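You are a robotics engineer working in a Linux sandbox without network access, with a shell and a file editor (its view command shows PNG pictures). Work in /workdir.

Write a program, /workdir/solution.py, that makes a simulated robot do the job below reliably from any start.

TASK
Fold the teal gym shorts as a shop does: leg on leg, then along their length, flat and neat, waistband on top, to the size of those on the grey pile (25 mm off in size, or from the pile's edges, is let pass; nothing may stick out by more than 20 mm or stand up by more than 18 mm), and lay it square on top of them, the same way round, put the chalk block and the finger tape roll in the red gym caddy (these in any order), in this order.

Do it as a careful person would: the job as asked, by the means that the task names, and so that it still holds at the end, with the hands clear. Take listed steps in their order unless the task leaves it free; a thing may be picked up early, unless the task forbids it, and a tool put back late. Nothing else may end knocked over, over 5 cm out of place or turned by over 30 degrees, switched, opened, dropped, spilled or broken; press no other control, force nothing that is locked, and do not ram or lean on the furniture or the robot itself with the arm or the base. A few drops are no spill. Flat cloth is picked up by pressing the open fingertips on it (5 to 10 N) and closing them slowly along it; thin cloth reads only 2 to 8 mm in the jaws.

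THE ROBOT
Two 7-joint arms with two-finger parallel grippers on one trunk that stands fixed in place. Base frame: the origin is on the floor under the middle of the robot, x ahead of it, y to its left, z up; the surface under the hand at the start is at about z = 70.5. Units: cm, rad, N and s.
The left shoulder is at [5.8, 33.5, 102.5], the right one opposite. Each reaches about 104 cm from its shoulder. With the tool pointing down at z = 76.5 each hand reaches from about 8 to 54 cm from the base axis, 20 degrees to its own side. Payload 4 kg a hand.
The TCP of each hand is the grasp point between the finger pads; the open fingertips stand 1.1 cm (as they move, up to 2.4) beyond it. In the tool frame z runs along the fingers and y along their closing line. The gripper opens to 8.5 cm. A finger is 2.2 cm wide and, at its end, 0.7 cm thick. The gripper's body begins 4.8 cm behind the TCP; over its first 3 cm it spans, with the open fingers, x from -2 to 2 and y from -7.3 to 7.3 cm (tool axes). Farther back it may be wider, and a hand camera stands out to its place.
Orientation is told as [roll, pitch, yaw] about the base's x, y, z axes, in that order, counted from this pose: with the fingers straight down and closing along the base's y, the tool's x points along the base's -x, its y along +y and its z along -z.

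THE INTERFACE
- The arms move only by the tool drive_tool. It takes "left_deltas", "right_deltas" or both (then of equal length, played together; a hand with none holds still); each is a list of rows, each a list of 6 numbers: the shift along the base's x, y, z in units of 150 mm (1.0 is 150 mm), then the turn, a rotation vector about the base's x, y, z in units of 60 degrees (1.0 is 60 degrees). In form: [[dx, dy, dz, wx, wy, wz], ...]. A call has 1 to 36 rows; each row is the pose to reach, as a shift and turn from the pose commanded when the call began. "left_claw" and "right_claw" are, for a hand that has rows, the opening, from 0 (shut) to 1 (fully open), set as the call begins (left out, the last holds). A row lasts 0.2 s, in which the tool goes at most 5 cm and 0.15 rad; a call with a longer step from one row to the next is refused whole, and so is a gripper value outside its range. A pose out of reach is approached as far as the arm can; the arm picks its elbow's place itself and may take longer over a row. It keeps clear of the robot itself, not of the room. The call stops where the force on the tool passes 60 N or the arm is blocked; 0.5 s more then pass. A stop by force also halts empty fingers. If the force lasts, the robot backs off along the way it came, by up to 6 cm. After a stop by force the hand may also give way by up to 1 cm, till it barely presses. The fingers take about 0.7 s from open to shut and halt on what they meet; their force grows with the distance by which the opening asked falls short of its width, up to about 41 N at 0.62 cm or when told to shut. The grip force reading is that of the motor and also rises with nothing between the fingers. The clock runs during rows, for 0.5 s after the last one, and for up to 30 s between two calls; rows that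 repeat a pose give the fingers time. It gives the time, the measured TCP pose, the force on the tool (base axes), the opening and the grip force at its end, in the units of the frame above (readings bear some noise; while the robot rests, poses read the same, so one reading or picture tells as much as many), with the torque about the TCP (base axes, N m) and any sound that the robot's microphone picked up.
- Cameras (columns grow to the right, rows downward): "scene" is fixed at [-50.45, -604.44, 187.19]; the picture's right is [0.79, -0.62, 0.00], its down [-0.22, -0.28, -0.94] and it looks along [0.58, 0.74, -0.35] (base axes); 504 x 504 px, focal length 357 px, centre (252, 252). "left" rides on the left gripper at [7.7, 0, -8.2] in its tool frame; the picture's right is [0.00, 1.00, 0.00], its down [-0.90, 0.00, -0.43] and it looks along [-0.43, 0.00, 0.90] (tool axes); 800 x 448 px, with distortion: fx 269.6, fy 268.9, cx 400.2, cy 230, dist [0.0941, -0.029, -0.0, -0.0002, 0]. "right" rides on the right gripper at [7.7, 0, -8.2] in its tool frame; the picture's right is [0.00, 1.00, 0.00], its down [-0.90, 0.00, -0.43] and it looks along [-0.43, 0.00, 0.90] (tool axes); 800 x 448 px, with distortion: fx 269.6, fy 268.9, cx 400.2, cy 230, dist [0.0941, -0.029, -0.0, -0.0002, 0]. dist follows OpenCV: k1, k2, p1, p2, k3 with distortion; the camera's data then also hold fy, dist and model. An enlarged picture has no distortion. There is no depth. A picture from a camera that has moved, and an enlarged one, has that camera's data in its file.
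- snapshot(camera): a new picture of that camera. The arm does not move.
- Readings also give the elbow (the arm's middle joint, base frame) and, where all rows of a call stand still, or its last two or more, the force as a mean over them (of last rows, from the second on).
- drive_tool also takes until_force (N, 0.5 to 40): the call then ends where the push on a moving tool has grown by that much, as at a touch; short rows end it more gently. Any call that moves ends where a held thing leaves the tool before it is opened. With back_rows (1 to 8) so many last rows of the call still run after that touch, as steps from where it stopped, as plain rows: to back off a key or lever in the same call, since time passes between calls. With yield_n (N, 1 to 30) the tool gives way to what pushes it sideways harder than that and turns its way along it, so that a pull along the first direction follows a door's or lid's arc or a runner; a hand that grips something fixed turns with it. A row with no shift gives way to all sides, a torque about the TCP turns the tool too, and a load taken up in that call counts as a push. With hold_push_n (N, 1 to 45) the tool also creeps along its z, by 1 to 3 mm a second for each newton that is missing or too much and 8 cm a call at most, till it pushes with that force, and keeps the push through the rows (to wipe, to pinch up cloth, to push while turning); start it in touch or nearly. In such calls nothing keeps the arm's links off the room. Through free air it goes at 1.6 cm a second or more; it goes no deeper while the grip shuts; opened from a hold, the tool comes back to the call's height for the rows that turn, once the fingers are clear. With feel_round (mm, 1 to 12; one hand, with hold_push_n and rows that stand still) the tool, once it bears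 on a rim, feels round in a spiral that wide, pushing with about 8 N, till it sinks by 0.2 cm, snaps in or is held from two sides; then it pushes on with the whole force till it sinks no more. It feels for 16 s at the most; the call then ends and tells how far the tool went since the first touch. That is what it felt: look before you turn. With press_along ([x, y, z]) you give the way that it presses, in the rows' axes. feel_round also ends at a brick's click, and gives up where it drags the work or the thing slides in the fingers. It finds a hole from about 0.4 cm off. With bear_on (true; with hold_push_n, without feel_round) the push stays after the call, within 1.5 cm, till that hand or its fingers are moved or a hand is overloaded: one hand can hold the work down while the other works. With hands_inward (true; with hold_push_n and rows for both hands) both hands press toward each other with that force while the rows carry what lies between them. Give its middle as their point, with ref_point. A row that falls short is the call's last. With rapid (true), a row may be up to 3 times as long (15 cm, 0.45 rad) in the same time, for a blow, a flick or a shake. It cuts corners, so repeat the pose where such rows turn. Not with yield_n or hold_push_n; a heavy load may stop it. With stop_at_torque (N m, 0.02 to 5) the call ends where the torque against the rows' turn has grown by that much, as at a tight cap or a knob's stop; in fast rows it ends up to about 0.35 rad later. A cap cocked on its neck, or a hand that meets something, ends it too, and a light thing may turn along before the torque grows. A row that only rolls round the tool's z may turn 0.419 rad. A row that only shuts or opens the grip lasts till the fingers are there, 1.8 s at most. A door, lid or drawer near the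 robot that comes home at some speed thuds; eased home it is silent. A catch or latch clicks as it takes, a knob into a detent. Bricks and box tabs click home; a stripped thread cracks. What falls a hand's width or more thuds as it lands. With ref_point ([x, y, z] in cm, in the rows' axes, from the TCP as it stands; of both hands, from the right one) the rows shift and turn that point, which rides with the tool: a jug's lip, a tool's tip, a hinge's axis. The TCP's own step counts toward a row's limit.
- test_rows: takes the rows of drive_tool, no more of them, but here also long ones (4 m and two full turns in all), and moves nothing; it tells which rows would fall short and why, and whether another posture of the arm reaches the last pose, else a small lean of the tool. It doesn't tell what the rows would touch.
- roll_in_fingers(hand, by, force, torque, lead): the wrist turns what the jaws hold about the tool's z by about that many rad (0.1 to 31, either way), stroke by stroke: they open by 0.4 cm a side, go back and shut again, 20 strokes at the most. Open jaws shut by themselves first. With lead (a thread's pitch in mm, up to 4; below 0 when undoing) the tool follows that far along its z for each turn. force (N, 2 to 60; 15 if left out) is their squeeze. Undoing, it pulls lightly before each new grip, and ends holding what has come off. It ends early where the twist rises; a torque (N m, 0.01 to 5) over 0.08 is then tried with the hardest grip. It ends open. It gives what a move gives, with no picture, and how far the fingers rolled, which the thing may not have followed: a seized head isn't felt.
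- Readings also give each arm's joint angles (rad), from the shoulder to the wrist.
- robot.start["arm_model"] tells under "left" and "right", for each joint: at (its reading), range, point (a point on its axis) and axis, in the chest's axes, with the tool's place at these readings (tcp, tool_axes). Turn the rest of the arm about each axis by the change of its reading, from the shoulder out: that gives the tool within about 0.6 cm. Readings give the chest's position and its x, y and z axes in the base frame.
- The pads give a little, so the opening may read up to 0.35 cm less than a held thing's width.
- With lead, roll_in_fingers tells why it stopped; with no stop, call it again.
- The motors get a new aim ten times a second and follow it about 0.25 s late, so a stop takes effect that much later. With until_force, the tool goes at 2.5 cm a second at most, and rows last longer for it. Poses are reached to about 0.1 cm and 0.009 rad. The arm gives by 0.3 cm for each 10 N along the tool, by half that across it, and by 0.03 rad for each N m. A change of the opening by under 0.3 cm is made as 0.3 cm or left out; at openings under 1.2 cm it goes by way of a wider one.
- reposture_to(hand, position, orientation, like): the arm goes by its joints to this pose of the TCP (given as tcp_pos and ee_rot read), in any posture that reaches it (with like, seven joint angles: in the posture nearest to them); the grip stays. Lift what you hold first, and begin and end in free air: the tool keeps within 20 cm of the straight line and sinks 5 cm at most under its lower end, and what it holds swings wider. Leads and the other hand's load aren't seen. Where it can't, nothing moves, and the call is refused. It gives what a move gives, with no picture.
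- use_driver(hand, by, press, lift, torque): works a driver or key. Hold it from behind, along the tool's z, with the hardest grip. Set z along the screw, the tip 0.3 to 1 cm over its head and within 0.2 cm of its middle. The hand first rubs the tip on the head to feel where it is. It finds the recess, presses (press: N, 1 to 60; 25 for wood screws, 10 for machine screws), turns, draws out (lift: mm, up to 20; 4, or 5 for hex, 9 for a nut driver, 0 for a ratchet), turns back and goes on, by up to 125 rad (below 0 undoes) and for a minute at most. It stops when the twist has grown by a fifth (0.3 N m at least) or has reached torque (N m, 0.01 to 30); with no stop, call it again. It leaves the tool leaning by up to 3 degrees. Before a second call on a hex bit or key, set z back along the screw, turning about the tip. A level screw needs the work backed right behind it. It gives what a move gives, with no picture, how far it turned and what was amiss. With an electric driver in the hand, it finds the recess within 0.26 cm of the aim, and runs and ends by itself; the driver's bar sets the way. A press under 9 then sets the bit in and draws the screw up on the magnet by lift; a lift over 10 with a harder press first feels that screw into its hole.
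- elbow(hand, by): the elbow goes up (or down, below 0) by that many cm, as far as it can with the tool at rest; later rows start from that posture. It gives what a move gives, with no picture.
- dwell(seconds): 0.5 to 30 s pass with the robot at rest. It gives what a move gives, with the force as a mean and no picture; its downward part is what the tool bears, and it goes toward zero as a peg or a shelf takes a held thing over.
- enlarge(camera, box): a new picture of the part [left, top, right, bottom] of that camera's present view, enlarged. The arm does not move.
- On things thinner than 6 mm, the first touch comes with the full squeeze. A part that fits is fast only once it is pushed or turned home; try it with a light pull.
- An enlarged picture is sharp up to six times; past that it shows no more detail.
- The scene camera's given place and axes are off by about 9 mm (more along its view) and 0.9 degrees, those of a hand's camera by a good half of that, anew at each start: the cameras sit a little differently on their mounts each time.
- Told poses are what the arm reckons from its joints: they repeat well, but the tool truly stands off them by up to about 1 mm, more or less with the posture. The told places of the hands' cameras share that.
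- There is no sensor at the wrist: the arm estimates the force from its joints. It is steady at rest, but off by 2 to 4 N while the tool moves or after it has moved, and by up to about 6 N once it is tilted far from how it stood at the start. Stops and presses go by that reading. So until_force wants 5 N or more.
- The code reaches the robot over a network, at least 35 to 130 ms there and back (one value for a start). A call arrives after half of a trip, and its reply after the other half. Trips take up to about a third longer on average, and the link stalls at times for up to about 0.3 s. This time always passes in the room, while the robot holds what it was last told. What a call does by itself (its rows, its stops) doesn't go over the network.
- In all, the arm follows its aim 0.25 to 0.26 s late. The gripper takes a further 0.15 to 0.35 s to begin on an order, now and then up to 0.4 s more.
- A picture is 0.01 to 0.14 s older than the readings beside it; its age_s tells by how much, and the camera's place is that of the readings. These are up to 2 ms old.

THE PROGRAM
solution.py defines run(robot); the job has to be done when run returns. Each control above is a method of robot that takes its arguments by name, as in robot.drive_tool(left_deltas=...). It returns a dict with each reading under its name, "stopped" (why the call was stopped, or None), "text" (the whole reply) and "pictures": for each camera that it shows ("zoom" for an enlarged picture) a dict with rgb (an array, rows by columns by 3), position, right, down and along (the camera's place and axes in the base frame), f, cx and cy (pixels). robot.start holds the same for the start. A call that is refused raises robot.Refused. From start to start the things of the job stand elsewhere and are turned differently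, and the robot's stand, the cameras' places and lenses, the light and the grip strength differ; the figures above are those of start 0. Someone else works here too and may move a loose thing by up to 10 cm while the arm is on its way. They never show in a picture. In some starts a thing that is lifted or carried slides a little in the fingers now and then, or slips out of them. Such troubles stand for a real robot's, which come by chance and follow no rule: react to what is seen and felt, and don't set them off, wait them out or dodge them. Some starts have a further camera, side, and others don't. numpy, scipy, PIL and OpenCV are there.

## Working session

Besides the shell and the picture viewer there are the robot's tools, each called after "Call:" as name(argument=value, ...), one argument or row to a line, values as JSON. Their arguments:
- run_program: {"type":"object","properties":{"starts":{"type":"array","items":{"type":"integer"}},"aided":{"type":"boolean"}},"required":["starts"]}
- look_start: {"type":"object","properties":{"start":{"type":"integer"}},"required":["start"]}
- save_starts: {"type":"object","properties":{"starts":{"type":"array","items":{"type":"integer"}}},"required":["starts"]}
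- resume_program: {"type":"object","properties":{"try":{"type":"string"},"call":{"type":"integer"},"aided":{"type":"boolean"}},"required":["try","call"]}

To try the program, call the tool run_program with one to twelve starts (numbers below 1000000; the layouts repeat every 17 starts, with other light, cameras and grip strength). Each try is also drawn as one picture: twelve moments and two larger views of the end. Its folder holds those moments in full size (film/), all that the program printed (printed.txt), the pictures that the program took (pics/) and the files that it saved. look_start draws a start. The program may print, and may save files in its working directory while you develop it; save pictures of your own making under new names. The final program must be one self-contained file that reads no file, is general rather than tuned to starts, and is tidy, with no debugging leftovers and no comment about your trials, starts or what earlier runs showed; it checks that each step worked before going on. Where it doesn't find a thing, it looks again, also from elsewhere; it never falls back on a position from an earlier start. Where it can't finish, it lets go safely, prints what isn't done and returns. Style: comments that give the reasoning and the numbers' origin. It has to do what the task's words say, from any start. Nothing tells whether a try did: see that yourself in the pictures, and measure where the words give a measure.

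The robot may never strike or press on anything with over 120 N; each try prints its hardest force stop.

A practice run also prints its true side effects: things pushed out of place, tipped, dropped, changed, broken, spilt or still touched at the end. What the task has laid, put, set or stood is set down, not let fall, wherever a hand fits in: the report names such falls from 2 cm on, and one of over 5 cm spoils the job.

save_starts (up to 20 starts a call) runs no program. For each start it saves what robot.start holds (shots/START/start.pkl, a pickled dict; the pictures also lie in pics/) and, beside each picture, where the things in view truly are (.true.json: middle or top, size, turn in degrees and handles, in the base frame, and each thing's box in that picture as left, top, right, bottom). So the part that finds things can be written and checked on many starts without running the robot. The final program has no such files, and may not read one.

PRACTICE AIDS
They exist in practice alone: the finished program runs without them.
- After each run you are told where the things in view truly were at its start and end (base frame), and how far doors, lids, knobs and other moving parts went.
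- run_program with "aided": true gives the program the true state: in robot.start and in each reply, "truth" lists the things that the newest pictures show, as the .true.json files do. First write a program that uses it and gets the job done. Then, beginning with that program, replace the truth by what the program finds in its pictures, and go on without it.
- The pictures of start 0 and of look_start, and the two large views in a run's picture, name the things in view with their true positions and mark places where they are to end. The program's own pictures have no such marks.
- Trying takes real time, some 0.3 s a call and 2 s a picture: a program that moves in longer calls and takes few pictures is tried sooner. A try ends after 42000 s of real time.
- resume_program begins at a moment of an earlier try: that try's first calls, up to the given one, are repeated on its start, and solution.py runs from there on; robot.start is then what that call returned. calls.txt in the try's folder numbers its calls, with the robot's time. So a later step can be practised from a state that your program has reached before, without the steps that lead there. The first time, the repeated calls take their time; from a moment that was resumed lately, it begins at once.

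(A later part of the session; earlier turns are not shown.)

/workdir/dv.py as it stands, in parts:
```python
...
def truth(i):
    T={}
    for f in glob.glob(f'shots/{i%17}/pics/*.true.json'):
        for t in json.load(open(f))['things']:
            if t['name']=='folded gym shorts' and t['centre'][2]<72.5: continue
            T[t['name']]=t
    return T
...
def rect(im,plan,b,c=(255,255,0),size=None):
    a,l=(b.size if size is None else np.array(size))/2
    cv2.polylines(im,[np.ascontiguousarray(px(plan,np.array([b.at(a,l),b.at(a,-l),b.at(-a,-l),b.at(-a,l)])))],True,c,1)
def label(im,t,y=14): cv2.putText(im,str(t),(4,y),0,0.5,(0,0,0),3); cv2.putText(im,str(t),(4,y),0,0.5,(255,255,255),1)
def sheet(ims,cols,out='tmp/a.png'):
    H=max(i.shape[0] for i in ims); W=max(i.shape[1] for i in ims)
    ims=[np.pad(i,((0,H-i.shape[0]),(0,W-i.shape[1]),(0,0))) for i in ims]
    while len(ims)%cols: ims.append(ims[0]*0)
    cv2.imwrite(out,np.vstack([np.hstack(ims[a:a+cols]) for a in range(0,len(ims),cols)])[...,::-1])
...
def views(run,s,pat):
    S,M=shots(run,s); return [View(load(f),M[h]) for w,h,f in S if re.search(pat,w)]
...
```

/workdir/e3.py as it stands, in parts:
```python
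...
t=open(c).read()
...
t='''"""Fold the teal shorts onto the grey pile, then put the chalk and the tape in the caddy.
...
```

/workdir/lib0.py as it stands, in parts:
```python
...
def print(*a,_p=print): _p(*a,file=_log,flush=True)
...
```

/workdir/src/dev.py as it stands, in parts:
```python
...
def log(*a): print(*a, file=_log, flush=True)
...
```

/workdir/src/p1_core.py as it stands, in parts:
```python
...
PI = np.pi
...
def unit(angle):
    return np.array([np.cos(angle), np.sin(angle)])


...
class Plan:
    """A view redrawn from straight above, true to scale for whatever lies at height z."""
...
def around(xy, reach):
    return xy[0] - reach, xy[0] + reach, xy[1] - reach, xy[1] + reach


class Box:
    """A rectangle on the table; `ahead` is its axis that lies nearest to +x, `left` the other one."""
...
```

Call:
run_program(
  starts=[106,174,111,109,131,135,132,146,142,172,149,177],
  aided=true,
)

```text
start 106: the program ran to its end; ended at 332 s after 228 calls; force stops 0; side effects: none; picture: runs/025_start106/film.png
truly, at the start (base frame, cm): teal gym shorts middle [55.5, -2.3, 74.0], its own corners (two of the hem, then the upper outer ends) [[60.4, -3.4, 70.6], [59.9, 8.4, 70.6], [48.8, 9.6, 71.0], [46.5, -5.2, 70.7]], the middle of its top edge [53.4, 5.4, 70.6], 18% lying open; chalk block middle [70.7, 43.8, 72.0], turned -81.0 degrees; red gym caddy top [72.3, 28.6, 70.9], turned -93.0 degrees; finger tape roll middle [72.4, 53.3, 71.7], turned -79.0 degrees; folded gym shorts middle [47.8, 43.5, 73.3], turned -89.0 degrees; coffee mill middle [64.0, -47.0, 78.8], turned -90.0 degrees; coffee mill crank middle [64.0, -53.7, 90.3], turned to 0.0 degrees (shut 0.0, open 360.0); coffee mill drawer middle [61.8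, -47.0, 73.7], slid to 0.0 (shut 0.0, open 7.5); folded gym shorts middle [47.0, 43.2, 71.7], turned -91.0 degrees; linen tray middle [48.2, 44.0, 71.1], turned -90.0 degrees; coffee dripper middle [85.7, -42.8, 86.4], turned 170.0 degrees
truly, at the end (base frame, cm): teal gym shorts middle [46.5, 45.2, 75.1], its own corners (two of the hem, then the upper outer ends) [[52.0, 32.4, 74.3], [57.1, 31.0, 74.1], [60.3, 39.2, 74.5], [59.5, 42.0, 75.9]], the middle of its top edge [60.6, 58.0, 74.7], 31% lying open; chalk block middle [72.0, 24.3, 72.4], turned -92.0 degrees; red gym caddy top [72.3, 28.6, 70.9], turned -93.0 degrees; finger tape roll middle [72.4, 31.7, 72.1], turned -81.0 degrees; gym caddy middle [72.3, 28.6, 72.7], turned -93.0 degrees; folded gym shorts middle [47.9, 43.5, 73.3], turned -89.0 degrees; folded gym shorts middle [47.1, 43.2, 71.7], turned -91.0 degrees; linen tray middle [48.2, 44.0, 71.1], turned -90.0 degrees
truly, parts that move: coffee mill crank turns from 0 (shut) to 360 (open) degrees: 0 at the start, 0 to 0 on the way, 0 at the end; coffee mill drawer slides from 0 (shut) to 75 (open) mm: 0 at the start, 0 to 0 on the way, 0 at the end
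The job is done.

start 174: the program ran to its end; ended at 354 s after 241 calls; force stops 0; side effects: none; picture: runs/025_start174/film.png
truly, at the start (base frame, cm): teal gym shorts middle [55.5, -2.3, 74.0], its own corners (two of the hem, then the upper outer ends) [[60.4, -3.4, 70.6], [59.9, 8.4, 70.6], [48.8, 9.6, 71.0], [46.5, -5.2, 70.7]], the middle of its top edge [53.4, 5.4, 70.6], 18% lying open; chalk block middle [70.7, 43.8, 72.0], turned -81.0 degrees; red gym caddy top [72.3, 28.6, 70.9], turned -93.0 degrees; finger tape roll middle [72.4, 53.3, 71.7], turned -79.0 degrees; folded gym shorts middle [47.8, 43.5, 73.3], turned -89.0 degrees; folded gym shorts middle [47.0, 43.2, 71.7], turned -91.0 degrees; linen tray middle [48.2, 44.0, 71.1], turned -90.0 degrees; coffee pad middle [75.0, -37.5, 72.3], turned 0.0 degrees; coffee mill middle [64.0, -47.0, 78.8], turned -90.0 degrees; coffee mill drawer middle [61.8, -47.0, 73.7], slid to 0.0 (shut 0.0, open 7.5); coffee mill crank middle [64.0, -53.7, 90.3], turned to 0.0 degrees (shut 0.0, open 360.0); coffee pad middle [75.0, -37.5, 71.1], turned 0.0 degrees; gym caddy middle [72.3, 28.6, 72.7], turned -93.0 degrees
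truly, at the end (base frame, cm): teal gym shorts middle [46.9, 44.6, 75.1], its own corners (two of the hem, then the upper outer ends) [[51.9, 32.8, 74.2], [57.8, 30.8, 72.9], [61.4, 38.5, 74.7], [60.0, 41.7, 76.0]], the middle of its top edge [60.7, 57.4, 74.5], 30% lying open; chalk block middle [71.7, 25.0, 72.4], turned -90.0 degrees; red gym caddy top [72.3, 28.6, 70.9], turned -93.0 degrees; finger tape roll middle [72.5, 32.4, 72.1], turned -79.0 degrees; gym caddy middle [72.3, 28.6, 72.7], turned -93.0 degrees; folded gym shorts middle [47.9, 43.5, 73.3], turned -89.0 degrees; folded gym shorts middle [47.1, 43.3, 71.7], turned -91.0 degrees; linen tray middle [48.3, 44.0, 71.1], turned -90.0 degrees
truly, parts that move: coffee mill drawer slides from 0 (shut) to 75 (open) mm: 0 at the start, 0 to 0 on the way, 0 at the end; coffee mill crank turns from 0 (shut) to 360 (open) degrees: 0 at the start, 0 to 0 on the way, 0 at the end
The job is done.

start 111: the program ran to its end; ended at 327 s after 228 calls; force stops 0; side effects: none; picture: runs/025_start111/film.png
truly, at the start (base frame, cm): teal gym shorts middle [50.5, -7.3, 74.0], its own corners (two of the hem, then the upper outer ends) [[55.4, -8.4, 70.6], [54.9, 3.4, 70.6], [43.8, 4.6, 71.0], [41.5, -10.2, 70.7]], the middle of its top edge [48.4, 0.4, 70.6], 18% lying open; chalk block middle [69.2, 42.3, 72.0], turned -85.0 degrees; red gym caddy top [68.2, 26.5, 70.9], turned -90.0 degrees; finger tape roll middle [66.4, 51.6, 71.7], turned -90.0 degrees; folded gym shorts middle [42.7, 33.2, 73.3], turned -96.0 degrees; folded gym shorts middle [42.0, 33.9, 71.7], turned -98.0 degrees; linen tray middle [43.1, 33.7, 71.1], turned -97.0 degrees; gym caddy middle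 [68.2, 26.5, 72.7], turned -90.0 degrees
truly, at the end (base frame, cm): teal gym shorts middle [43.5, 34.3, 75.0], its own corners (two of the hem, then the upper outer ends) [[47.2, 18.3, 74.3], [50.8, 20.6, 73.5], [58.2, 29.4, 73.3], [57.2, 30.1, 75.2]], the middle of its top edge [58.6, 47.3, 75.4], 31% lying open; chalk block middle [67.9, 22.4, 72.4], turned -90.0 degrees; red gym caddy top [68.2, 26.5, 70.9], turned -90.0 degrees; finger tape roll middle [67.8, 29.9, 72.1], turned -90.0 degrees; gym caddy middle [68.2, 26.5, 72.7], turned -90.0 degrees; folded gym shorts middle [42.7, 33.2, 73.3], turned -96.0 degrees; folded gym shorts middle [42.0, 33.8, 71.7], turned -98.0 degrees; linen tray middle [43.2, 33.7, 71.1], turned -97.0 degrees
truly, parts that move: coffee mill crank turns from 0 (shut) to 360 (open) degrees: 0 at the start, 0 to 0 on the way, 0 at the end; coffee mill drawer slides from 0 (shut) to 75 (open) mm: 0 at the start, 0 to 0 on the way, 0 at the end
The job is done.

start 109: the program ran to its end; ended at 344 s after 243 calls; force stops 0; side effects: none; picture: runs/025_start109/film.png
truly, at the start (base frame, cm): teal gym shorts middle [55.2, 4.5, 74.0], its own corners (two of the hem, then the upper outer ends) [[60.0, 3.5, 70.6], [59.3, 15.2, 70.6], [48.2, 16.2, 71.0], [46.2, 1.4, 70.7]], the middle of its top edge [52.9, 12.1, 70.6], 18% lying open; chalk block middle [71.1, 45.6, 72.0], turned -78.0 degrees; red gym caddy top [72.8, 31.7, 70.9], turned -92.0 degrees; finger tape roll middle [72.6, 53.3, 71.7], turned -94.0 degrees; folded gym shorts middle [48.9, 46.7, 73.3], turned -88.0 degrees; gym caddy middle [72.8, 31.7, 72.7], turned -92.0 degrees; linen tray middle [49.2, 47.2, 71.1], turned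 -89.0 degrees; folded gym shorts middle [48.1, 46.5, 71.7], turned -91.0 degrees; coffee mill crank middle [64.0, -53.7, 90.3], turned to 0.0 degrees (shut 0.0, open 360.0); coffee mill middle [64.0, -47.0, 78.8], turned -90.0 degrees; coffee pad middle [75.0, -37.5, 72.3], turned 0.0 degrees; coffee mill drawer middle [61.8, -47.0, 73.7], slid to 0.0 (shut 0.0, open 7.5)
truly, at the end (base frame, cm): teal gym shorts middle [47.0, 47.9, 75.2], its own corners (two of the hem, then the upper outer ends) [[51.9, 35.4, 74.3], [57.9, 34.2, 74.2], [61.3, 43.4, 74.6], [60.0, 44.8, 75.6]], the middle of its top edge [59.8, 61.5, 74.8], 30% lying open; chalk block middle [72.4, 27.3, 72.4], turned -90.0 degrees; red gym caddy top [72.8, 31.7, 70.9], turned -92.0 degrees; finger tape roll middle [72.5, 34.8, 72.1], turned -94.0 degrees; gym caddy middle [72.8, 31.7, 72.7], turned -92.0 degrees; folded gym shorts middle [48.9, 46.7, 73.3], turned -88.0 degrees; folded gym shorts middle [48.1, 46.5, 71.7], turned -91.0 degrees; linen tray middle [49.3, 47.2, 71.1], turned -89.0 degrees
truly, parts that move: coffee mill crank turns from 0 (shut) to 360 (open) degrees: 0 at the start, 0 to 0 on the way, 0 at the end; coffee mill drawer slides from 0 (shut) to 75 (open) mm: 0 at the start, 0 to 0 on the way, 0 at the end
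The job is done.

start 131: the program ran to its end; ended at 407 s after 283 calls; force stops 0; side effects: none; picture: runs/025_start131/film.png
truly, at the start (base frame, cm): teal gym shorts middle [45.5, -2.3, 74.0], its own corners (two of the hem, then the upper outer ends) [[50.4, -3.4, 70.6], [49.9, 8.4, 70.6], [38.8, 9.6, 71.0], [36.5, -5.2, 70.7]], the middle of its top edge [43.4, 5.4, 70.6], 18% lying open; chalk block middle [62.7, 45.6, 72.0], turned -86.0 degrees; red gym caddy top [61.8, 29.2, 70.9], turned -99.0 degrees; finger tape roll middle [62.4, 55.2, 71.7], turned -89.0 degrees; gym caddy middle [61.8, 29.2, 72.7], turned -99.0 degrees; folded gym shorts middle [36.7, 45.6, 73.3], turned -89.0 degrees; folded gym shorts middle [35.9, 45.4, 71.7], turned -91.0 degrees; linen tray middle [37.1, 46.2, 71.1], turned -90.0 degrees; coffee pad middle [65.0, -37.5, 72.3], turned 0.0 degrees; coffee pad middle [65.0, -37.5, 71.1], turned 0.0 degrees; coffee dripper middle [75.7, -42.8, 86.4], turned 170.0 degrees; coffee mill crank middle [54.0, -53.7, 90.3], turned to 0.0 degrees (shut 0.0, open 360.0); coffee mill middle [54.0, -47.0, 78.8], turned -90.0 degrees; coffee mill drawer middle [51.8, -47.0, 73.7], slid to 0.0 (shut 0.0, open 7.5)
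truly, at the end (base frame, cm): teal gym shorts middle [35.9, 46.5, 75.0], its own corners (two of the hem, then the upper outer ends) [[43.1, 32.0, 74.4], [45.5, 33.7, 74.2], [50.6, 41.7, 74.7], [49.2, 43.7, 76.0]], the middle of its top edge [49.4, 60.5, 74.9], 30% lying open; chalk block middle [61.0, 25.4, 72.4], turned -99.0 degrees; red gym caddy top [61.8, 29.2, 70.9], turned -99.0 degrees; finger tape roll middle [62.2, 32.9, 72.1], turned -89.0 degrees; gym caddy middle [61.8, 29.2, 72.7], turned -99.0 degrees; folded gym shorts middle [36.7, 45.7, 73.3], turned -89.0 degrees; folded gym shorts middle [35.9, 45.4, 71.7], turned -91.0 degrees; linen tray middle [37.1, 46.2, 71.1], turned -90.0 degrees
truly, parts that move: coffee mill crank turns from 0 (shut) to 360 (open) degrees: 0 at the start, 0 to 0 on the way, 0 at the end; coffee mill drawer slides from 0 (shut) to 75 (open) mm: 0 at the start, 0 to 0 on the way, 0 at the end
Trying again: the chalk block has moved
The job is done.

start 135: the program ran to its end; ended at 391 s after 264 calls; force stops 0; side effects: none; picture: runs/025_start135/film.png
truly, at the start (base frame, cm): teal gym shorts middle [50.5, -7.3, 74.0], its own corners (two of the hem, then the upper outer ends) [[55.4, -8.4, 70.6], [54.9, 3.4, 70.6], [43.8, 4.6, 71.0], [41.5, -10.2, 70.7]], the middle of its top edge [48.4, 0.4, 70.6], 18% lying open; chalk block middle [67.6, 41.3, 72.0], turned -112.0 degrees; red gym caddy top [67.0, 20.7, 70.9], turned -85.0 degrees; finger tape roll middle [63.2, 52.5, 71.7], turned -94.0 degrees; folded gym shorts middle [42.5, 40.3, 73.3], turned -88.0 degrees; gym caddy middle [67.0, 20.7, 72.7], turned -85.0 degrees; folded gym shorts middle [41.7, 40.1, 71.7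], turned -91.0 degrees; linen tray middle [42.9, 40.9, 71.1], turned -90.0 degrees; coffee pad middle [70.0, -42.5, 72.3], turned 0.0 degrees; coffee mill middle [59.0, -52.0, 78.8], turned -90.0 degrees; coffee pad middle [70.0, -42.5, 71.1], turned 0.0 degrees; coffee mill crank middle [59.0, -58.7, 90.3], turned to 0.0 degrees (shut 0.0, open 360.0); coffee mill drawer middle [56.8, -52.0, 73.7], slid to 0.0 (shut 0.0, open 7.5); coffee dripper middle [80.7, -47.8, 86.4], turned 170.0 degrees
truly, at the end (base frame, cm): teal gym shorts middle [41.5, 41.2, 75.1], its own corners (two of the hem, then the upper outer ends) [[47.6, 26.8, 74.2], [50.1, 28.3, 74.5], [57.2, 38.1, 73.8], [55.3, 38.5, 75.7]], the middle of its top edge [54.5, 55.9, 75.7], 30% lying open; chalk block middle [67.4, 17.1, 72.4], turned -84.0 degrees; red gym caddy top [67.0, 20.7, 70.9], turned -85.0 degrees; finger tape roll middle [66.6, 24.7, 72.1], turned -139.0 degrees; gym caddy middle [67.0, 20.7, 72.7], turned -85.0 degrees; folded gym shorts middle [42.6, 40.4, 73.3], turned -88.0 degrees; folded gym shorts middle [41.8, 40.2, 71.7], turned -91.0 degrees; linen tray middle [42.9, 40.9, 71.1], turned -90.0 degrees
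truly, parts that move: coffee mill crank turns from 0 (shut) to 360 (open) degrees: 0 at the start, 0 to 0 on the way, 0 at the end; coffee mill drawer slides from 0 (shut) to 75 (open) mm: 0 at the start, 0 to 0 on the way, 0 at the end
The job is done.

start 132: the program ran to its end; ended at 372 s after 264 calls; force stops 0; side effects: none; picture: runs/025_start132/film.png
truly, at the start (base frame, cm): teal gym shorts middle [48.2, -12.4, 74.0], its own corners (two of the hem, then the upper outer ends) [[53.1, -13.4, 70.6], [52.5, -1.7, 70.6], [41.4, -0.5, 71.0], [39.3, -15.4, 70.7]], the middle of its top edge [46.1, -4.8, 70.6], 18% lying open; chalk block middle [69.7, 37.2, 72.0], turned -101.0 degrees; red gym caddy top [68.2, 21.5, 70.9], turned -90.0 degrees; finger tape roll middle [66.5, 45.4, 71.7], turned -77.0 degrees; folded gym shorts middle [42.4, 32.3, 73.3], turned -84.0 degrees; folded gym shorts middle [41.8, 32.4, 71.7], turned -87.0 degrees; linen tray middle [42.8, 32.9, 71.1], turned -85.0 degrees; gym caddy middle [68.2, 21.5, 72.7], turned -90.0 degrees
truly, at the end (base frame, cm): teal gym shorts middle [41.3, 33.8, 75.0], its own corners (two of the hem, then the upper outer ends) [[47.1, 20.3, 74.3], [50.7, 19.0, 74.3], [56.6, 31.0, 74.0], [54.5, 31.3, 76.2]], the middle of its top edge [53.9, 48.7, 75.6], 31% lying open; chalk block middle [68.0, 17.5, 72.4], turned -90.0 degrees; red gym caddy top [68.2, 21.5, 70.9], turned -90.0 degrees; finger tape roll middle [68.2, 25.1, 72.1], turned -77.0 degrees; gym caddy middle [68.2, 21.5, 72.7], turned -90.0 degrees; folded gym shorts middle [42.5, 32.3, 73.3], turned -84.0 degrees; folded gym shorts middle [41.8, 32.5, 71.7], turned -87.0 degrees; linen tray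 middle [42.8, 32.9, 71.1], turned -85.0 degrees
truly, parts that move: coffee mill drawer slides from 0 (shut) to 75 (open) mm: 0 at the start, 0 to 0 on the way, 0 at the end; coffee mill crank turns from 0 (shut) to 360 (open) degrees: 0 at the start, 0 to 0 on the way, 0 at the end
The job is done.

start 146: the program ran to its end; ended at 382 s after 255 calls; force stops 1, the hardest at 60 N; side effects: none; picture: runs/025_start146/film.png
truly, at the start (base frame, cm): teal gym shorts middle [50.5, -12.3, 74.0], its own corners (two of the hem, then the upper outer ends) [[55.4, -13.4, 70.6], [54.9, -1.6, 70.6], [43.8, -0.4, 71.0], [41.5, -15.2, 70.7]], the middle of its top edge [48.4, -4.6, 70.6], 18% lying open; chalk block middle [68.9, 34.5, 72.0], turned -77.0 degrees; red gym caddy top [67.3, 19.7, 70.9], turned -84.0 degrees; finger tape roll middle [63.6, 46.2, 71.7], turned -99.0 degrees; folded gym shorts middle [41.7, 34.9, 73.3], turned -88.0 degrees; gym caddy middle [67.3, 19.7, 72.7], turned -84.0 degrees; folded gym shorts middle [40.9, 34.7, 71.7], turned -91.0 degrees; linen tray middle [42.0, 35.5, 71.1], turned -90.0 degrees
truly, at the end (base frame, cm): teal gym shorts middle [40.1, 36.7, 75.1], its own corners (two of the hem, then the upper outer ends) [[47.9, 22.5, 74.3], [51.0, 26.4, 74.6], [54.7, 31.2, 74.6], [53.4, 33.0, 75.4]], the middle of its top edge [54.2, 50.2, 75.0], 31% lying open; chalk block middle [67.7, 15.3, 72.4], turned -84.0 degrees; red gym caddy top [67.5, 19.4, 70.9], turned -83.0 degrees; finger tape roll middle [66.8, 23.1, 72.1], turned -100.0 degrees; gym caddy middle [67.5, 19.4, 72.7], turned -83.0 degrees; folded gym shorts middle [41.7, 35.0, 73.3], turned -88.0 degrees; folded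 gym shorts middle [40.9, 34.8, 71.7], turned -91.0 degrees; linen tray middle [42.1, 35.5, 71.1], turned -90.0 degrees
truly, parts that move: coffee mill drawer slides from 0 (shut) to 75 (open) mm: 0 at the start, 0 to 0 on the way, 0 at the end; coffee mill crank turns from 0 (shut) to 360 (open) degrees: 0 at the start, 0 to 0 on the way, 0 at the end
Trying again: the left hand does not hold the shorts
The job is done.

start 142: the program ran to its end; ended at 343 s after 228 calls; force stops 0; side effects: none; picture: runs/025_start142/film.png
truly, at the start (base frame, cm): teal gym shorts middle [45.5, -7.3, 74.0], its own corners (two of the hem, then the upper outer ends) [[50.4, -8.4, 70.6], [49.9, 3.4, 70.6], [38.8, 4.6, 71.0], [36.5, -10.2, 70.7]], the middle of its top edge [43.4, 0.4, 70.6], 18% lying open; chalk block middle [60.4, 41.7, 72.0], turned -59.0 degrees; red gym caddy top [62.3, 26.5, 70.9], turned -90.0 degrees; finger tape roll middle [62.9, 51.8, 71.7], turned -82.0 degrees; gym caddy middle [62.3, 26.5, 72.7], turned -90.0 degrees; folded gym shorts middle [37.4, 38.7, 73.3], turned -88.0 degrees; folded gym shorts middle [36.6, 38.5, 71.7], turned -90.0 degrees; linen tray middle [37.8, 39.2, 71.1], turned -89.0 degrees; coffee mill crank middle [54.0, -58.7, 90.3], turned to 0.0 degrees (shut 0.0, open 360.0); coffee pad middle [65.0, -42.5, 72.3], turned 0.0 degrees; coffee dripper middle [75.7, -47.8, 86.4], turned 170.0 degrees; coffee pad middle [65.0, -42.5, 71.1], turned 0.0 degrees; coffee mill middle [54.0, -52.0, 78.8], turned -90.0 degrees
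truly, at the end (base frame, cm): teal gym shorts middle [36.0, 39.6, 75.0], its own corners (two of the hem, then the upper outer ends) [[39.2, 25.6, 74.3], [43.9, 24.7, 74.6], [51.1, 34.3, 74.8], [48.9, 36.9, 75.7]], the middle of its top edge [50.1, 53.1, 74.9], 30% lying open; chalk block middle [62.2, 22.6, 72.4], turned -89.0 degrees; red gym caddy top [62.3, 26.5, 70.9], turned -90.0 degrees; finger tape roll middle [62.0, 30.1, 72.1], turned -82.0 degrees; gym caddy middle [62.3, 26.5, 72.7], turned -90.0 degrees; folded gym shorts middle [37.4, 38.7, 73.3], turned -88.0 degrees; folded gym shorts middle [36.6, 38.5, 71.7], turned -90.0 degrees; linen tray middle [37.8, 39.2, 71.1], turned -89.0 degrees
truly, parts that move: coffee mill crank turns from 0 (shut) to 360 (open) degrees: 0 at the start, 0 to 0 on the way, 0 at the end; coffee mill drawer slides from 0 (shut) to 75 (open) mm: 0 at the start, 0 to 0 on the way, 0 at the end
The job is done.

start 172: the program ran to its end; ended at 345 s after 229 calls; force stops 0; side effects: none; picture: runs/025_start172/film.png
truly, at the start (base frame, cm): teal gym shorts middle [50.5, -12.3, 74.0], its own corners (two of the hem, then the upper outer ends) [[55.4, -13.4, 70.6], [54.9, -1.6, 70.6], [43.8, -0.4, 71.0], [41.5, -15.2, 70.7]], the middle of its top edge [48.4, -4.6, 70.6], 18% lying open; chalk block middle [68.6, 36.6, 72.0], turned -72.0 degrees; red gym caddy top [66.7, 22.4, 70.9], turned -89.0 degrees; finger tape roll middle [67.3, 45.8, 71.7], turned -69.0 degrees; folded gym shorts middle [41.0, 36.4, 73.3], turned -90.0 degrees; folded gym shorts middle [40.2, 36.3, 71.7], turned -92.0 degrees; linen tray middle [41.4, 37.0, 71.1], turned -91.0 degrees; gym caddy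 middle [66.7, 22.4, 72.7], turned -89.0 degrees; coffee mill crank middle [59.0, -63.7, 90.3], turned to 0.0 degrees (shut 0.0, open 360.0); coffee pad middle [70.0, -47.5, 72.3], turned 0.0 degrees; coffee mill middle [59.0, -57.0, 78.8], turned -90.0 degrees; coffee pad middle [70.0, -47.5, 71.1], turned 0.0 degrees; coffee mill drawer middle [56.8, -57.0, 73.7], slid to 0.0 (shut 0.0, open 7.5); coffee dripper middle [80.7, -52.8, 86.4], turned 170.0 degrees
truly, at the end (base frame, cm): teal gym shorts middle [39.6, 38.8, 75.0], its own corners (two of the hem, then the upper outer ends) [[44.9, 25.1, 74.3], [47.9, 24.1, 74.8], [53.8, 33.8, 75.1], [51.8, 35.8, 76.0]], the middle of its top edge [54.3, 51.3, 74.7], 31% lying open; chalk block middle [66.2, 18.4, 72.4], turned -88.0 degrees; red gym caddy top [66.7, 22.5, 70.9], turned -89.0 degrees; finger tape roll middle [66.3, 26.2, 72.1], turned -69.0 degrees; gym caddy middle [66.7, 22.5, 72.7], turned -89.0 degrees; folded gym shorts middle [41.0, 36.4, 73.3], turned -90.0 degrees; folded gym shorts middle [40.2, 36.3, 71.7], turned -92.0 degrees; linen tray middle [41.4, 37.0, 71.1], turned -91.0 degrees
truly, parts that move: coffee mill crank turns from 0 (shut) to 360 (open) degrees: 0 at the start, 0 to 0 on the way, 0 at the end; coffee mill drawer slides from 0 (shut) to 75 (open) mm: 0 at the start, 0 to 0 on the way, 0 at the end
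The job is done.

start 149: the program ran to its end; ended at 361 s after 241 calls; force stops 0; side effects: none; picture: runs/025_start149/film.png
truly, at the start (base frame, cm): teal gym shorts middle [48.2, -12.4, 74.0], its own corners (two of the hem, then the upper outer ends) [[53.1, -13.4, 70.6], [52.5, -1.7, 70.6], [41.4, -0.5, 71.0], [39.3, -15.4, 70.7]], the middle of its top edge [46.1, -4.8, 70.6], 18% lying open; chalk block middle [69.7, 37.2, 72.0], turned -101.0 degrees; red gym caddy top [68.2, 21.5, 70.9], turned -90.0 degrees; finger tape roll middle [66.5, 45.4, 71.7], turned -77.0 degrees; folded gym shorts middle [42.4, 32.3, 73.3], turned -84.0 degrees; folded gym shorts middle [41.8, 32.4, 71.7], turned -87.0 degrees; linen tray middle [42.8, 32.9, 71.1], turned -85.0 degrees; gym caddy middle [68.2, 21.5, 72.7], turned -90.0 degrees; coffee pad middle [70.0, -47.5, 72.3], turned 0.0 degrees; coffee pad middle [70.0, -47.5, 71.1], turned 0.0 degrees
truly, at the end (base frame, cm): teal gym shorts middle [40.9, 33.9, 75.0], its own corners (two of the hem, then the upper outer ends) [[48.1, 20.6, 74.3], [50.4, 21.8, 74.6], [56.1, 30.6, 74.3], [54.5, 31.0, 75.4]], the middle of its top edge [53.8, 48.4, 75.7], 31% lying open; chalk block middle [67.8, 17.3, 72.4], turned -90.0 degrees; red gym caddy top [68.2, 21.5, 70.9], turned -90.0 degrees; finger tape roll middle [68.0, 24.8, 72.1], turned -77.0 degrees; gym caddy middle [68.2, 21.5, 72.7], turned -90.0 degrees; folded gym shorts middle [42.5, 32.3, 73.3], turned -84.0 degrees; folded gym shorts middle [41.8, 32.5, 71.7], turned -87.0 degrees; linen tray middle [42.8, 32.9, 71.1], turned -85.0 degrees
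truly, parts that move: coffee mill drawer slides from 0 (shut) to 75 (open) mm: 0 at the start, 0 to 0 on the way, 0 at the end; coffee mill crank turns from 0 (shut) to 360 (open) degrees: 0 at the start, 0 to 0 on the way, 0 at the end
The job is done.

start 177: the program ran to its end; ended at 344 s after 228 calls; force stops 0; side effects: none; picture: runs/025_start177/film.png
truly, at the start (base frame, cm): teal gym shorts middle [55.2, 4.5, 74.0], its own corners (two of the hem, then the upper outer ends) [[60.0, 3.5, 70.6], [59.3, 15.2, 70.6], [48.2, 16.2, 71.0], [46.2, 1.4, 70.7]], the middle of its top edge [52.9, 12.1, 70.6], 18% lying open; chalk block middle [71.1, 45.6, 72.0], turned -78.0 degrees; red gym caddy top [72.8, 31.7, 70.9], turned -92.0 degrees; finger tape roll middle [72.6, 53.3, 71.7], turned -94.0 degrees; folded gym shorts middle [48.9, 46.7, 73.3], turned -88.0 degrees; folded gym shorts middle [48.1, 46.5, 71.7], turned -91.0 degrees; linen tray middle [49.2, 47.2, 71.1], turned -89.0 degrees; gym caddy middle [72.8, 31.7, 72.7], turned -92.0 degrees
truly, at the end (base frame, cm): teal gym shorts middle [47.4, 48.6, 75.1], its own corners (two of the hem, then the upper outer ends) [[54.3, 33.2, 74.3], [57.5, 37.6, 75.3], [62.2, 43.3, 74.6], [60.8, 44.9, 75.6]], the middle of its top edge [61.3, 62.4, 74.7], 30% lying open; chalk block middle [72.3, 27.7, 72.4], turned -92.0 degrees; red gym caddy top [72.8, 31.7, 70.9], turned -92.0 degrees; finger tape roll middle [72.6, 35.2, 72.1], turned -98.0 degrees; gym caddy middle [72.8, 31.7, 72.7], turned -92.0 degrees; folded gym shorts middle [48.9, 46.7, 73.3], turned -88.0 degrees; folded gym shorts middle [48.1, 46.5, 71.7], turned -91.0 degrees; linen tray middle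 [49.3, 47.2, 71.1], turned -89.0 degrees
truly, parts that move: coffee mill crank turns from 0 (shut) to 360 (open) degrees: 0 at the start, 0 to 0 on the way, 0 at the end; coffee mill drawer slides from 0 (shut) to 75 (open) mm: 0 at the start, 0 to 0 on the way, 0 at the end
The job is done.
```

```bash
cd /workdir; cat > sm.sh <<'E'
#!/bin/bash
r=$1; shift
for s in "$@"; do f=runs/${r}_start$s/log.txt; echo "--- $s $(grep -E '^(SPREAD True|HALVED)' $f | sed 's/(array.*//' | tr '\n' ' ' | cut -c1-200)"
grep -E "^PACKET" $f | sed 's/PACKET near.right//; s/far.left//; s/pile.*top/top/' | tr -s ' ' | tr '\n' ';'; echo
grep -E "^(PAT|BUMPS|NEATEN)" $f | sed 's/np.float64//g' | awk '/^PAT/{printf "%s ", substr($NF,2)} /^BUMPS/{printf "{%s%s%s} ",$2,$3,$4} /^NEATEN/{printf "| "} END {print ""}'; done
E
chmod +x sm.sh; ./sm.sh 025 106 174 111 109 131 135 132 146 142 172 149 177; grep -n -B6 -A6 "60 N\|STOP.*force on the tool pass" runs/025_start146/log.txt | sed 's/ q\[[^]]*\]//g' | cut -c1-220 | head -30
```

```text
--- 106 SPREAD True w 35.4 l 46.0 a 1943 turn 0.03  HALVED True [47.6  29.27] 1118 turn -0.03 
 [-13.83 -14.44] [13.14 14.77] size [26.96 29.21] top 77.9; [-13.82 -14.54] [13.14 14.77] size [26.96 29.32] top 78.0; [-13.94 -14.68] [13.01 14.67] size [26.96 29.35] top 76.9; [-13.95 -14.57] [13.01 14.68] size [26.96 29.25] top 76.9; [-13.96 -14.55] [12.89 14.78] size [26.84 29.33] top 76.7;
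7.7 7.7 7.5 7.2 7.2 7.1 7.1 6.9 6.9 {[((0.8),[-5.0,-9.0]),} | 6.9 6.9 6.9 6.9 6.8 6.8 6.8 6.7 6.7 6.7 6.7 {[((0.8),[1.0,-4.0]),} 
--- 174 SPREAD True w 35.2 l 46.5 a 1845 turn 0.03  HALVED True [47.87 29.35] 1114 turn -0.05 
 [-14.12 -14.13] [13.25 14.62] size [27.38 28.75] top 78.7; [-14. -14.38] [13.38 14.5 ] size [27.38 28.88] top 78.7; [-13.5 -15. ] [14.12 14. ] size [27.62 29. ] top 79.0; [-14.12 -15. ] [13.88 14.12] size [28. 29.12] top 77.4; [-14.12 -15. ] [13.88 14.12] size [28. 29.12] top 77.4; [-14.25 -15.13] [13.75 14.12] size [28. 29.25] top 77.2;
8.4 8.5 8.0 7.6 7.6 7.6 7.6 7.6 7.4 {[((1.0),[-1.0,-9.0]),} | 7.4 7.4 7.4 7.4 7.4 7.1 7.1 7.1 7.2 7.2 7.2 {[((0.8),[-6.0,-8.0]),} 
--- 111 SPREAD True w 35.9 l 46.2 a 1836 turn 0.06  HALVED True [46.81 29.67] 1115 turn -0.03 
 [-12.8 -13.32] [14.78 15.74] size [27.58 29.07] top 78.9; [-12.44 -15.63] [15.63 15.1 ] size [28.07 30.73] top 78.9; [-12.91 -15.71] [15.35 15.74] size [28.26 31.44] top 77.9; [-12.92 -15.75] [15.37 15.74] size [28.29 31.49] top 77.9; [-13.03 -15.74] [15.32 15.91] size [28.35 31.64] top 77.5;
8.2 8.2 7.8 7.9 7.9 7.9 7.9 7.9 7.9 {[((0.8),[-4.0,-9.0]),} | 7.9 7.9 7.9 7.9 7.9 7.5 7.5 7.5 7.4 7.4 7.5 {[((0.6),[-9.0,6.0]),} 
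--- 109 SPREAD True w 36.2 l 45.6 a 1998 turn 0.03  HALVED True [47.44 30.29] 1145 turn -0.03 
 [-14.12 -13.88] [12.38 14.25] size [26.5 28.12] top 78.7; [-14. -14.62] [12.5 14. ] size [26.5 28.62] top 78.6; [-14.25 -14.25] [12.5 14.25] size [26.75 28.5 ] top 77.4; [-14.38 -14.25] [12.38 14.25] size [26.75 28.5 ] top 77.4; [-14.38 -14.25] [12.5 14.25] size [26.88 28.5 ] top 77.3;
8.6 8.6 8.2 7.5 7.6 7.6 7.6 7.6 7.6 {[((1.2),[-5.0,-9.0]),} 7.4 {[((0.8),[-11.0,-7.0]),} | 7.4 7.4 7.4 7.4 7.4 7.4 7.4 7.4 7.2 7.3 7.3 {[((1.0),[-8.0,-10.0]),} 
--- 131 SPREAD True w 35.8 l 46.0 a 1982 turn 0.04  HALVED True [47.47 28.89] 1105 turn -0.02 
 [-14.2 -13.86] [13.35 14.67] size [27.55 28.53] top 78.5; [-13.95 -15.99] [14.17 13.66] size [28.12 29.66] top 78.3; [-14.21 -16.11] [13.92 14.23] size [28.12 30.34] top 77.1; [-14.21 -16.01] [13.92 14.23] size [28.12 30.24] top 77.1; [-14.2 -16.01] [13.92 14.3 ] size [28.12 30.3 ] top 77.1;
8.0 8.0 7.8 7.7 7.7 7.7 7.7 7.4 7.2 {[((1.2),[-12.0,8.0]),} 7.1 {[((1.2),[-12.0,8.0]),} 7.2 7.2 {[((1.2),[-11.0,10.0]),} 7.1 {[((1.2),[-12.0,8.0]),} | 7.1 7.1 7.1 7.1 7.1 7.1 7.1 7.1 7.0 7.1 7.1 {[((1.0),[-11.0,9.0]),} 
--- 135 SPREAD True w 35.4 l 45.5 a 1983 turn 0.03  HALVED True [47.22 29.13] 1131 turn -0.01 
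 [-14. -14.] [13.5 14.88] size [27.5 28.88] top 79.0; [-13.88 -14.62] [13.75 14.5 ] size [27.62 29.12] top 79.1; [-13.5 -16.12] [14.38 14.25] size [27.88 30.38] top 78.9; [-14.12 -16. ] [14.38 14.88] size [28.5 30.88] top 77.4; [-14.12 -16. ] [14.38 14.88] size [28.5 30.88] top 77.4; [-14. -16.] [14.5 15. ] size [28.5 31. ] top 77.2;
8.1 8.1 7.7 7.7 7.7 7.7 7.7 7.6 7.4 {[((1.2),[5.0,11.0]),} 7.4 7.4 7.4 {[((0.8),[-0.0,-9.0]),} | 7.4 7.4 7.4 7.4 7.4 7.4 7.4 7.4 7.4 7.1 7.2 {[((1.0),[-8.0,-12.0]),} 
--- 132 SPREAD True w 36.1 l 45.4 a 1842 turn 0.06  HALVED True [46.91 29.76] 1116 turn -0.02 
 [-13.9 -14.81] [13.81 15.13] size [27.71 29.94] top 78.1; [-13.65 -15.35] [14.01 14.93] size [27.66 30.28] top 78.1; [-13.95 -15.36] [14.13 15.07] size [28.07 30.43] top 77.1; [-13.98 -15.45] [14.12 15.06] size [28.09 30.52] top 77.1; [-14.04 -15.46] [14.12 15.32] size [28.16 30.79] top 77.1;
8.1 8.1 8.2 7.4 7.6 7.5 7.5 7.5 7.5 {[((1.4),[-6.0,-8.0]),} 7.3 7.3 7.2 {[((1.2),[-5.0,-8.0]),} 7.1 {[((1.0),[-4.0,-8.0]),} | 7.1 7.1 7.1 7.1 7.1 7.1 7.2 7.1 7.1 7.1 7.1 {[((1.4),[3.0,13.0]),} 
--- 146 SPREAD True w 35.8 l 45.4 a 1822 turn 0.04  HALVED True [47.58 27.97] 1111 turn 0.04 HALVED True [47.31 27.91] 1116 turn 0.04 
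 [-14.12 -14. ] [13.38 14.75] size [27.5 28.75] top 79.2; [-14.38 -15. ] [13.5 14.62] size [27.88 29.62] top 79.4; [-14.5 -15. ] [13.5 14.5] size [28. 29.5] top 77.3; [-14.5 -15. ] [13.5 14.5] size [28. 29.5] top 77.3; [-14.5 -15. ] [13.5 14.62] size [28. 29.62] top 77.3;
8.5 8.4 7.8 7.9 7.8 7.7 7.7 7.7 7.5 {[((1.2),[-6.0,2.0]),} 7.5 7.3 {[((1.0),[-7.0,3.0]),} | 7.3 7.3 7.3 7.3 7.3 7.3 7.3 7.4 7.3 7.4 7.3 {[((1.2),[-7.0,4.0]),} 
--- 142 SPREAD True w 35.4 l 45.3 a 1979 turn 0.03  HALVED True [47.27 29.73] 1115 turn -0.04 HALVED True [45.83 30.42] 1094 turn -0.02 
 [-14.12 -15.88] [13.5 14.12] size [27.62 30. ] top 78.3; [-14. -16.] [13.5 14.25] size [27.5 30.25] top 77.2; [-14. -16.] [13.38 14.25] size [27.38 30.25] top 77.2; [-14. -16.12] [13.5 14.38] size [27.5 30.5] top 77.2;
8.2 8.2 7.8 7.7 7.7 7.7 7.7 7.2 7.2 {[((1.0),[-5.0,-9.0]),} | 7.2 7.2 7.2 7.2 7.2 7.2 7.1 7.2 7.2 7.2 7.2 {[((0.6),[2.0,-5.0]),} 
--- 172 SPREAD True w 36.4 l 45.3 a 2014 turn 0.04  HALVED True [47.94 28.1 ] 1104 turn 0.01 HALVED True [47.2  28.32] 1070 turn -0.04 
 [-14.14 -14.84] [13.58 15.25] size [27.72 30.08] top 78.7; [-14.29 -14.84] [13.43 15.46] size [27.72 30.29] top 77.5; [-14.3 -14.85] [13.43 15.46] size [27.73 30.3 ] top 77.5; [-14.31 -14.85] [13.43 15.58] size [27.74 30.43] top 77.6;
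8.7 8.7 8.0 8.0 8.0 8.0 7.6 7.5 7.5 {[((0.8),[3.0,13.0]),} | 7.5 7.5 7.5 7.5 7.5 7.5 7.5 7.6 7.6 7.6 7.6 {[((0.6),[-1.0,-4.0]),} 
--- 149 SPREAD True w 36.0 l 45.6 a 2004 turn 0.03  HALVED True [47.17 28.92] 1120 turn -0.00 
 [-14.17 -13.63] [13.22 15.07] size [27.39 28.7 ] top 78.3; [-13.98 -15.04] [13.39 14.68] size [27.38 29.72] top 78.6; [-14.34 -15.13] [13.4 14.73] size [27.74 29.86] top 77.5; [-14.33 -15.04] [13.41 14.73] size [27.74 29.77] top 77.5; [-14.38 -15.04] [13.39 14.81] size [27.77 29.85] top 77.3;
8.3 8.3 7.5 7.5 7.5 7.5 7.5 7.5 7.5 {[((1.2),[-11.0,-8.0]),} 7.5 {[((0.8),[-10.0,-10.0]),} | 7.5 7.5 7.5 7.5 7.5 7.3 7.3 7.2 7.3 7.3 7.3 {[((0.8),[-11.0,-7.0]),} 
--- 177 SPREAD True w 36.2 l 45.6 a 1989 turn 0.02  HALVED True [47.08 29.42] 1117 turn -0.02 
 [-13.9 -13.96] [13.35 14.82] size [27.25 28.78] top 78.8; [-13.78 -15.8 ] [13.56 14.71] size [27.34 30.5 ] top 78.8; [-14.24 -15.8 ] [13.45 14.7 ] size [27.69 30.5 ] top 77.2; [-14.25 -15.8 ] [13.44 14.7 ] size [27.69 30.5 ] top 77.2; [-14.25 -15.8 ] [13.45 14.72] size [27.7 30.52] top 77.0;
7.8 7.8 7.5 7.5 7.5 7.4 7.4 7.3 7.2 {[((0.8),[3.0,11.0]),} | 7.2 7.2 7.2 7.2 7.2 7.2 7.2 7.2 7.2 7.0 7.0 {[((0.8),[0.0,-4.0]),} 
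71-  >> view_lane Cloth([50.37 -3.61] area 1111 cut False)
72-== view_lane [[28.6,-17.9,71.6],[29.1,-15.8,70.7],[74.5,-8.2,71.5],[74.1,-6.5,72.2]] [75.2,8.5,71.5] 0.48 74.7 [[75.1,8.8,72.5],[29.1,8.3,71.4],[28.8,-19.2,71.0],[75.0,-8.2,74.1]]
73-SPREAD False w 16.2 l 45.4 a 1111 turn 0.01 
74-HALVED True [47.58 27.97] 1111 turn 0.04
75-52 drive leg_on_leg:887<fold_shorts:961 t=99 L[41. 14.2 92. ] w8.48 g0 F[0 0 0] R[66. 2. 92.] w8.53 g0 F[0 0 0]
76-53 drive pinch:723<leg_on_leg:890 t=101 L[41. 6.2 80.5] w5.48 g0 F[ 0 -1 2] R[71.2 7.9 80.5] w5.51 g0 F[0 1 0]
77:54 drive pinch:724<leg_on_leg:890 t=102 L[41.1 6.2 76.5] w5.48 g0 F[2 1 2] R[71.3 7.7 76.5] w5.51 g0 F[-1 0 2] STOP stopped in row 2 (right hand): the force on the tool passed its limit
78-55 drive pinch:726<leg_on_leg:890 t=104 L[41. 6.2 75.8] w5.48 g0 F[0 0 4] R[71.4 7.8 76.4] w5.56 g1 F[0 0 8]
79-56 drive pinch:727<leg_on_leg:890 t=108 L[41.1 6.2 73.8] w0.00 g30 F[2 0 2] R[71.4 7.8 73.9] w0.19 g39 F[-2 0 8]
80-== leg_on_leg [[28.6,-17.9,71.6],[29.1,-15.8,70.7],[74.5,-8.2,71.5],[74.1,-6.5,72.2]] [75.3,8.8,70.7] 0.48 74.4 [[75.1,9.3,71.5],[29.1,8.3,71.5],[28.8,-19.2,71.0],[75.1,-8.2,74.0]]
81-57 drive set_down:768<fold_shorts:968 t=110 L[41.1 6.1 73.9] w4.00 g0 F[2 0 2] R[71.3 7.8 74. ] w4.00 g0 F[0 1 0]
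82-58 drive set_down:769<fold_shorts:968 t=112 L[41.1 6.2 86.1] w4.00 g0 F[1 0 2] R[71.2 7.7 85.3] w4.00 g0 F[0 1 0]
83-  >> set_down False
```

```bash
cd /workdir && cat > t27.py <<'E'
from dv import *
import sys
run=sys.argv[1]; ims=[]
for s in sys.argv[2:]:
    T=truth(int(s)); t=T['folded gym shorts']; p=np.array(t['centre'][:2])
    V=views(run,s,'snaps view_pile')
    b=Box([p+[1,1],p-[1,1]],0.); b.turn=np.radians(t['turn']+90) if 'turn' in t else np.radians(t['yaw']+90); b.ahead,b.left=unit(b.turn),unit(b.turn+PI/2); b.centre=p
    n=len(V)
    for k in ([0,1,2,n-1] if n>4 else [0,1,n-2,n-1]):
        P=Plan(V[k],75.1,around(p,19),9); im=P.rgb.copy(); rect(im,P,b,size=(27.8,31.7)); label(im,'%s %d'%(s,k)); ims.append(im)
sheet(ims,4)
E
python3 -c "
from dv import *
print(truth(0)['folded gym shorts'])"; for s in 106 109 177; do grep -E "tug_legs" runs/025_start$s/log.txt | sed 's/ q\[[^]]*\]//g; s/<neaten:[0-9]*//' | cut -c1-150 | head -9; echo; done
```

```text
{'name': 'folded gym shorts', 'centre': [49.6, 31.5, 73.3], 'size': [31.7, 27.8, 1.6], 'yaw': -88.0, 'tilt': 0, 'foot_top_z': [72.5, 74.1], 'box': [8, 90, 310, 297]}
67 drive tug_legs:988 t=126 L[57.5 52.8 85.5] w0.00 g22 F[2 0 0] R[54.5 26.9 90. ] w8.53 g0 F[-2 1 0]
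68 drive tug_legs:990 t=127 L[57.6 52.8 77.4] w0.00 g22 F[3 0 3]
69 drive tug_legs:991 t=128 L[57.6 52.8 77.2] w0.00 g22 F[ 1 -1 10]
70 drive pinch:723<tug_legs:993 t=130 R[54.6 31.6 84. ] w4.00 g0 F[-1 0 0]
71 drive pinch:724<tug_legs:993 t=131 R[54.7 31.6 77.1] w4.00 g0 F[-2 0 2]
72 drive pinch:726<tug_legs:993 t=132 R[54.7 31.6 77. ] w4.04 g1 F[-2 -1 8]
73 drive pinch:727<tug_legs:993 t=138 R[55.2 31.6 77. ] w0.40 g8 F[ 0 -2 7]
74 drive tug_legs:994 t=139 R[54.6 30.7 77. ] w0.36 g6 F[0 3 1]
75 drive tug_legs:997 t=140 R[54.6 30.6 76.8] w4.04 g0 F[-2 1 -2]

67 drive tug_legs:988 t=130 L[57.8 56.2 85.3] w0.00 g24 F[ 2 -1 2] R[54.1 29.6 90. ] w8.50 g0 F[0 1 0]
68 drive tug_legs:990 t=131 L[57.8 56. 77.4] w0.00 g24 F[ 1 -1 3]
69 drive tug_legs:991 t=133 L[57.8 56. 77.3] w0.00 g25 F[ 0 -2 9]
70 drive pinch:723<tug_legs:993 t=134 R[54. 34.2 83.8] w3.95 g0 F[ 1 3 -1]
71 drive pinch:724<tug_legs:993 t=135 R[54. 34.3 77. ] w3.99 g0 F[1 2 1]
72 drive pinch:726<tug_legs:993 t=136 R[54. 34.2 76.9] w3.99 g1 F[0 1 8]
73 drive pinch:727<tug_legs:993 t=138 R[54. 34.4 76.8] w0.32 g34 F[0 1 8]
74 drive tug_legs:994 t=140 R[53.8 32.3 76.9] w0.32 g34 F[1 7 2]
75 drive tug_legs:997 t=142 R[53.7 32.4 76.9] w3.99 g0 F[2 2 1]

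67 drive tug_legs:988 t=134 L[58.8 56.5 85.5] w0.00 g22 F[ 1 0 -2] R[52.4 29.4 90. ] w8.52 g0 F[0 0 0]
68 drive tug_legs:990 t=136 L[58.7 56.5 77.4] w0.00 g21 F[1 0 1]
69 drive tug_legs:991 t=137 L[58.8 56.5 77.2] w0.00 g22 F[-2 -1 11]
70 drive pinch:723<tug_legs:993 t=139 R[52.2 34. 84. ] w4.01 g0 F[0 2 0]
71 drive pinch:724<tug_legs:993 t=140 R[52.4 34.1 76.9] w4.01 g0 F[1 0 1]
72 drive pinch:726<tug_legs:993 t=142 R[52.4 34.1 76.8] w4.01 g0 F[-1 -1 8]
73 drive pinch:727<tug_legs:993 t=144 R[52.5 34.3 76.9] w0.19 g27 F[1 2 7]
74 drive tug_legs:994 t=146 R[52.2 32. 76.9] w0.19 g27 F[-1 3 2]
75 drive tug_legs:997 t=147 R[52.4 31.8 76.8] w4.01 g0 F[0 0 1]
```

```bash
cd /workdir && python3 t27.py 025 106 174 109 111 && for s in 106 174 109 111; do grep -E "find_pile" runs/025_start$s/log.txt; done
```

```text
  >> find_pile Box([47.9 43.7] [27.  30.2] 0.0)
  >> find_pile Box([47.77 44.18] [26.98 29.9 ] -0.6)
  >> find_pile Box([47.9 43.9] [27.4 30.6] 0.0)
  >> find_pile Box([47.9 44.4] [27. 30.] 0.0)
  >> find_pile Box([48.8 46.8] [27.6 30.8] 0.0)
  >> find_pile Box([48.9 47.4] [26.6 29.6] 0.0)
  >> find_pile Box([42.85 33.51] [27.99 30.42] -6.5)
  >> find_pile Box([43.02 33.27] [30.11 31.63] -7.2)
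```

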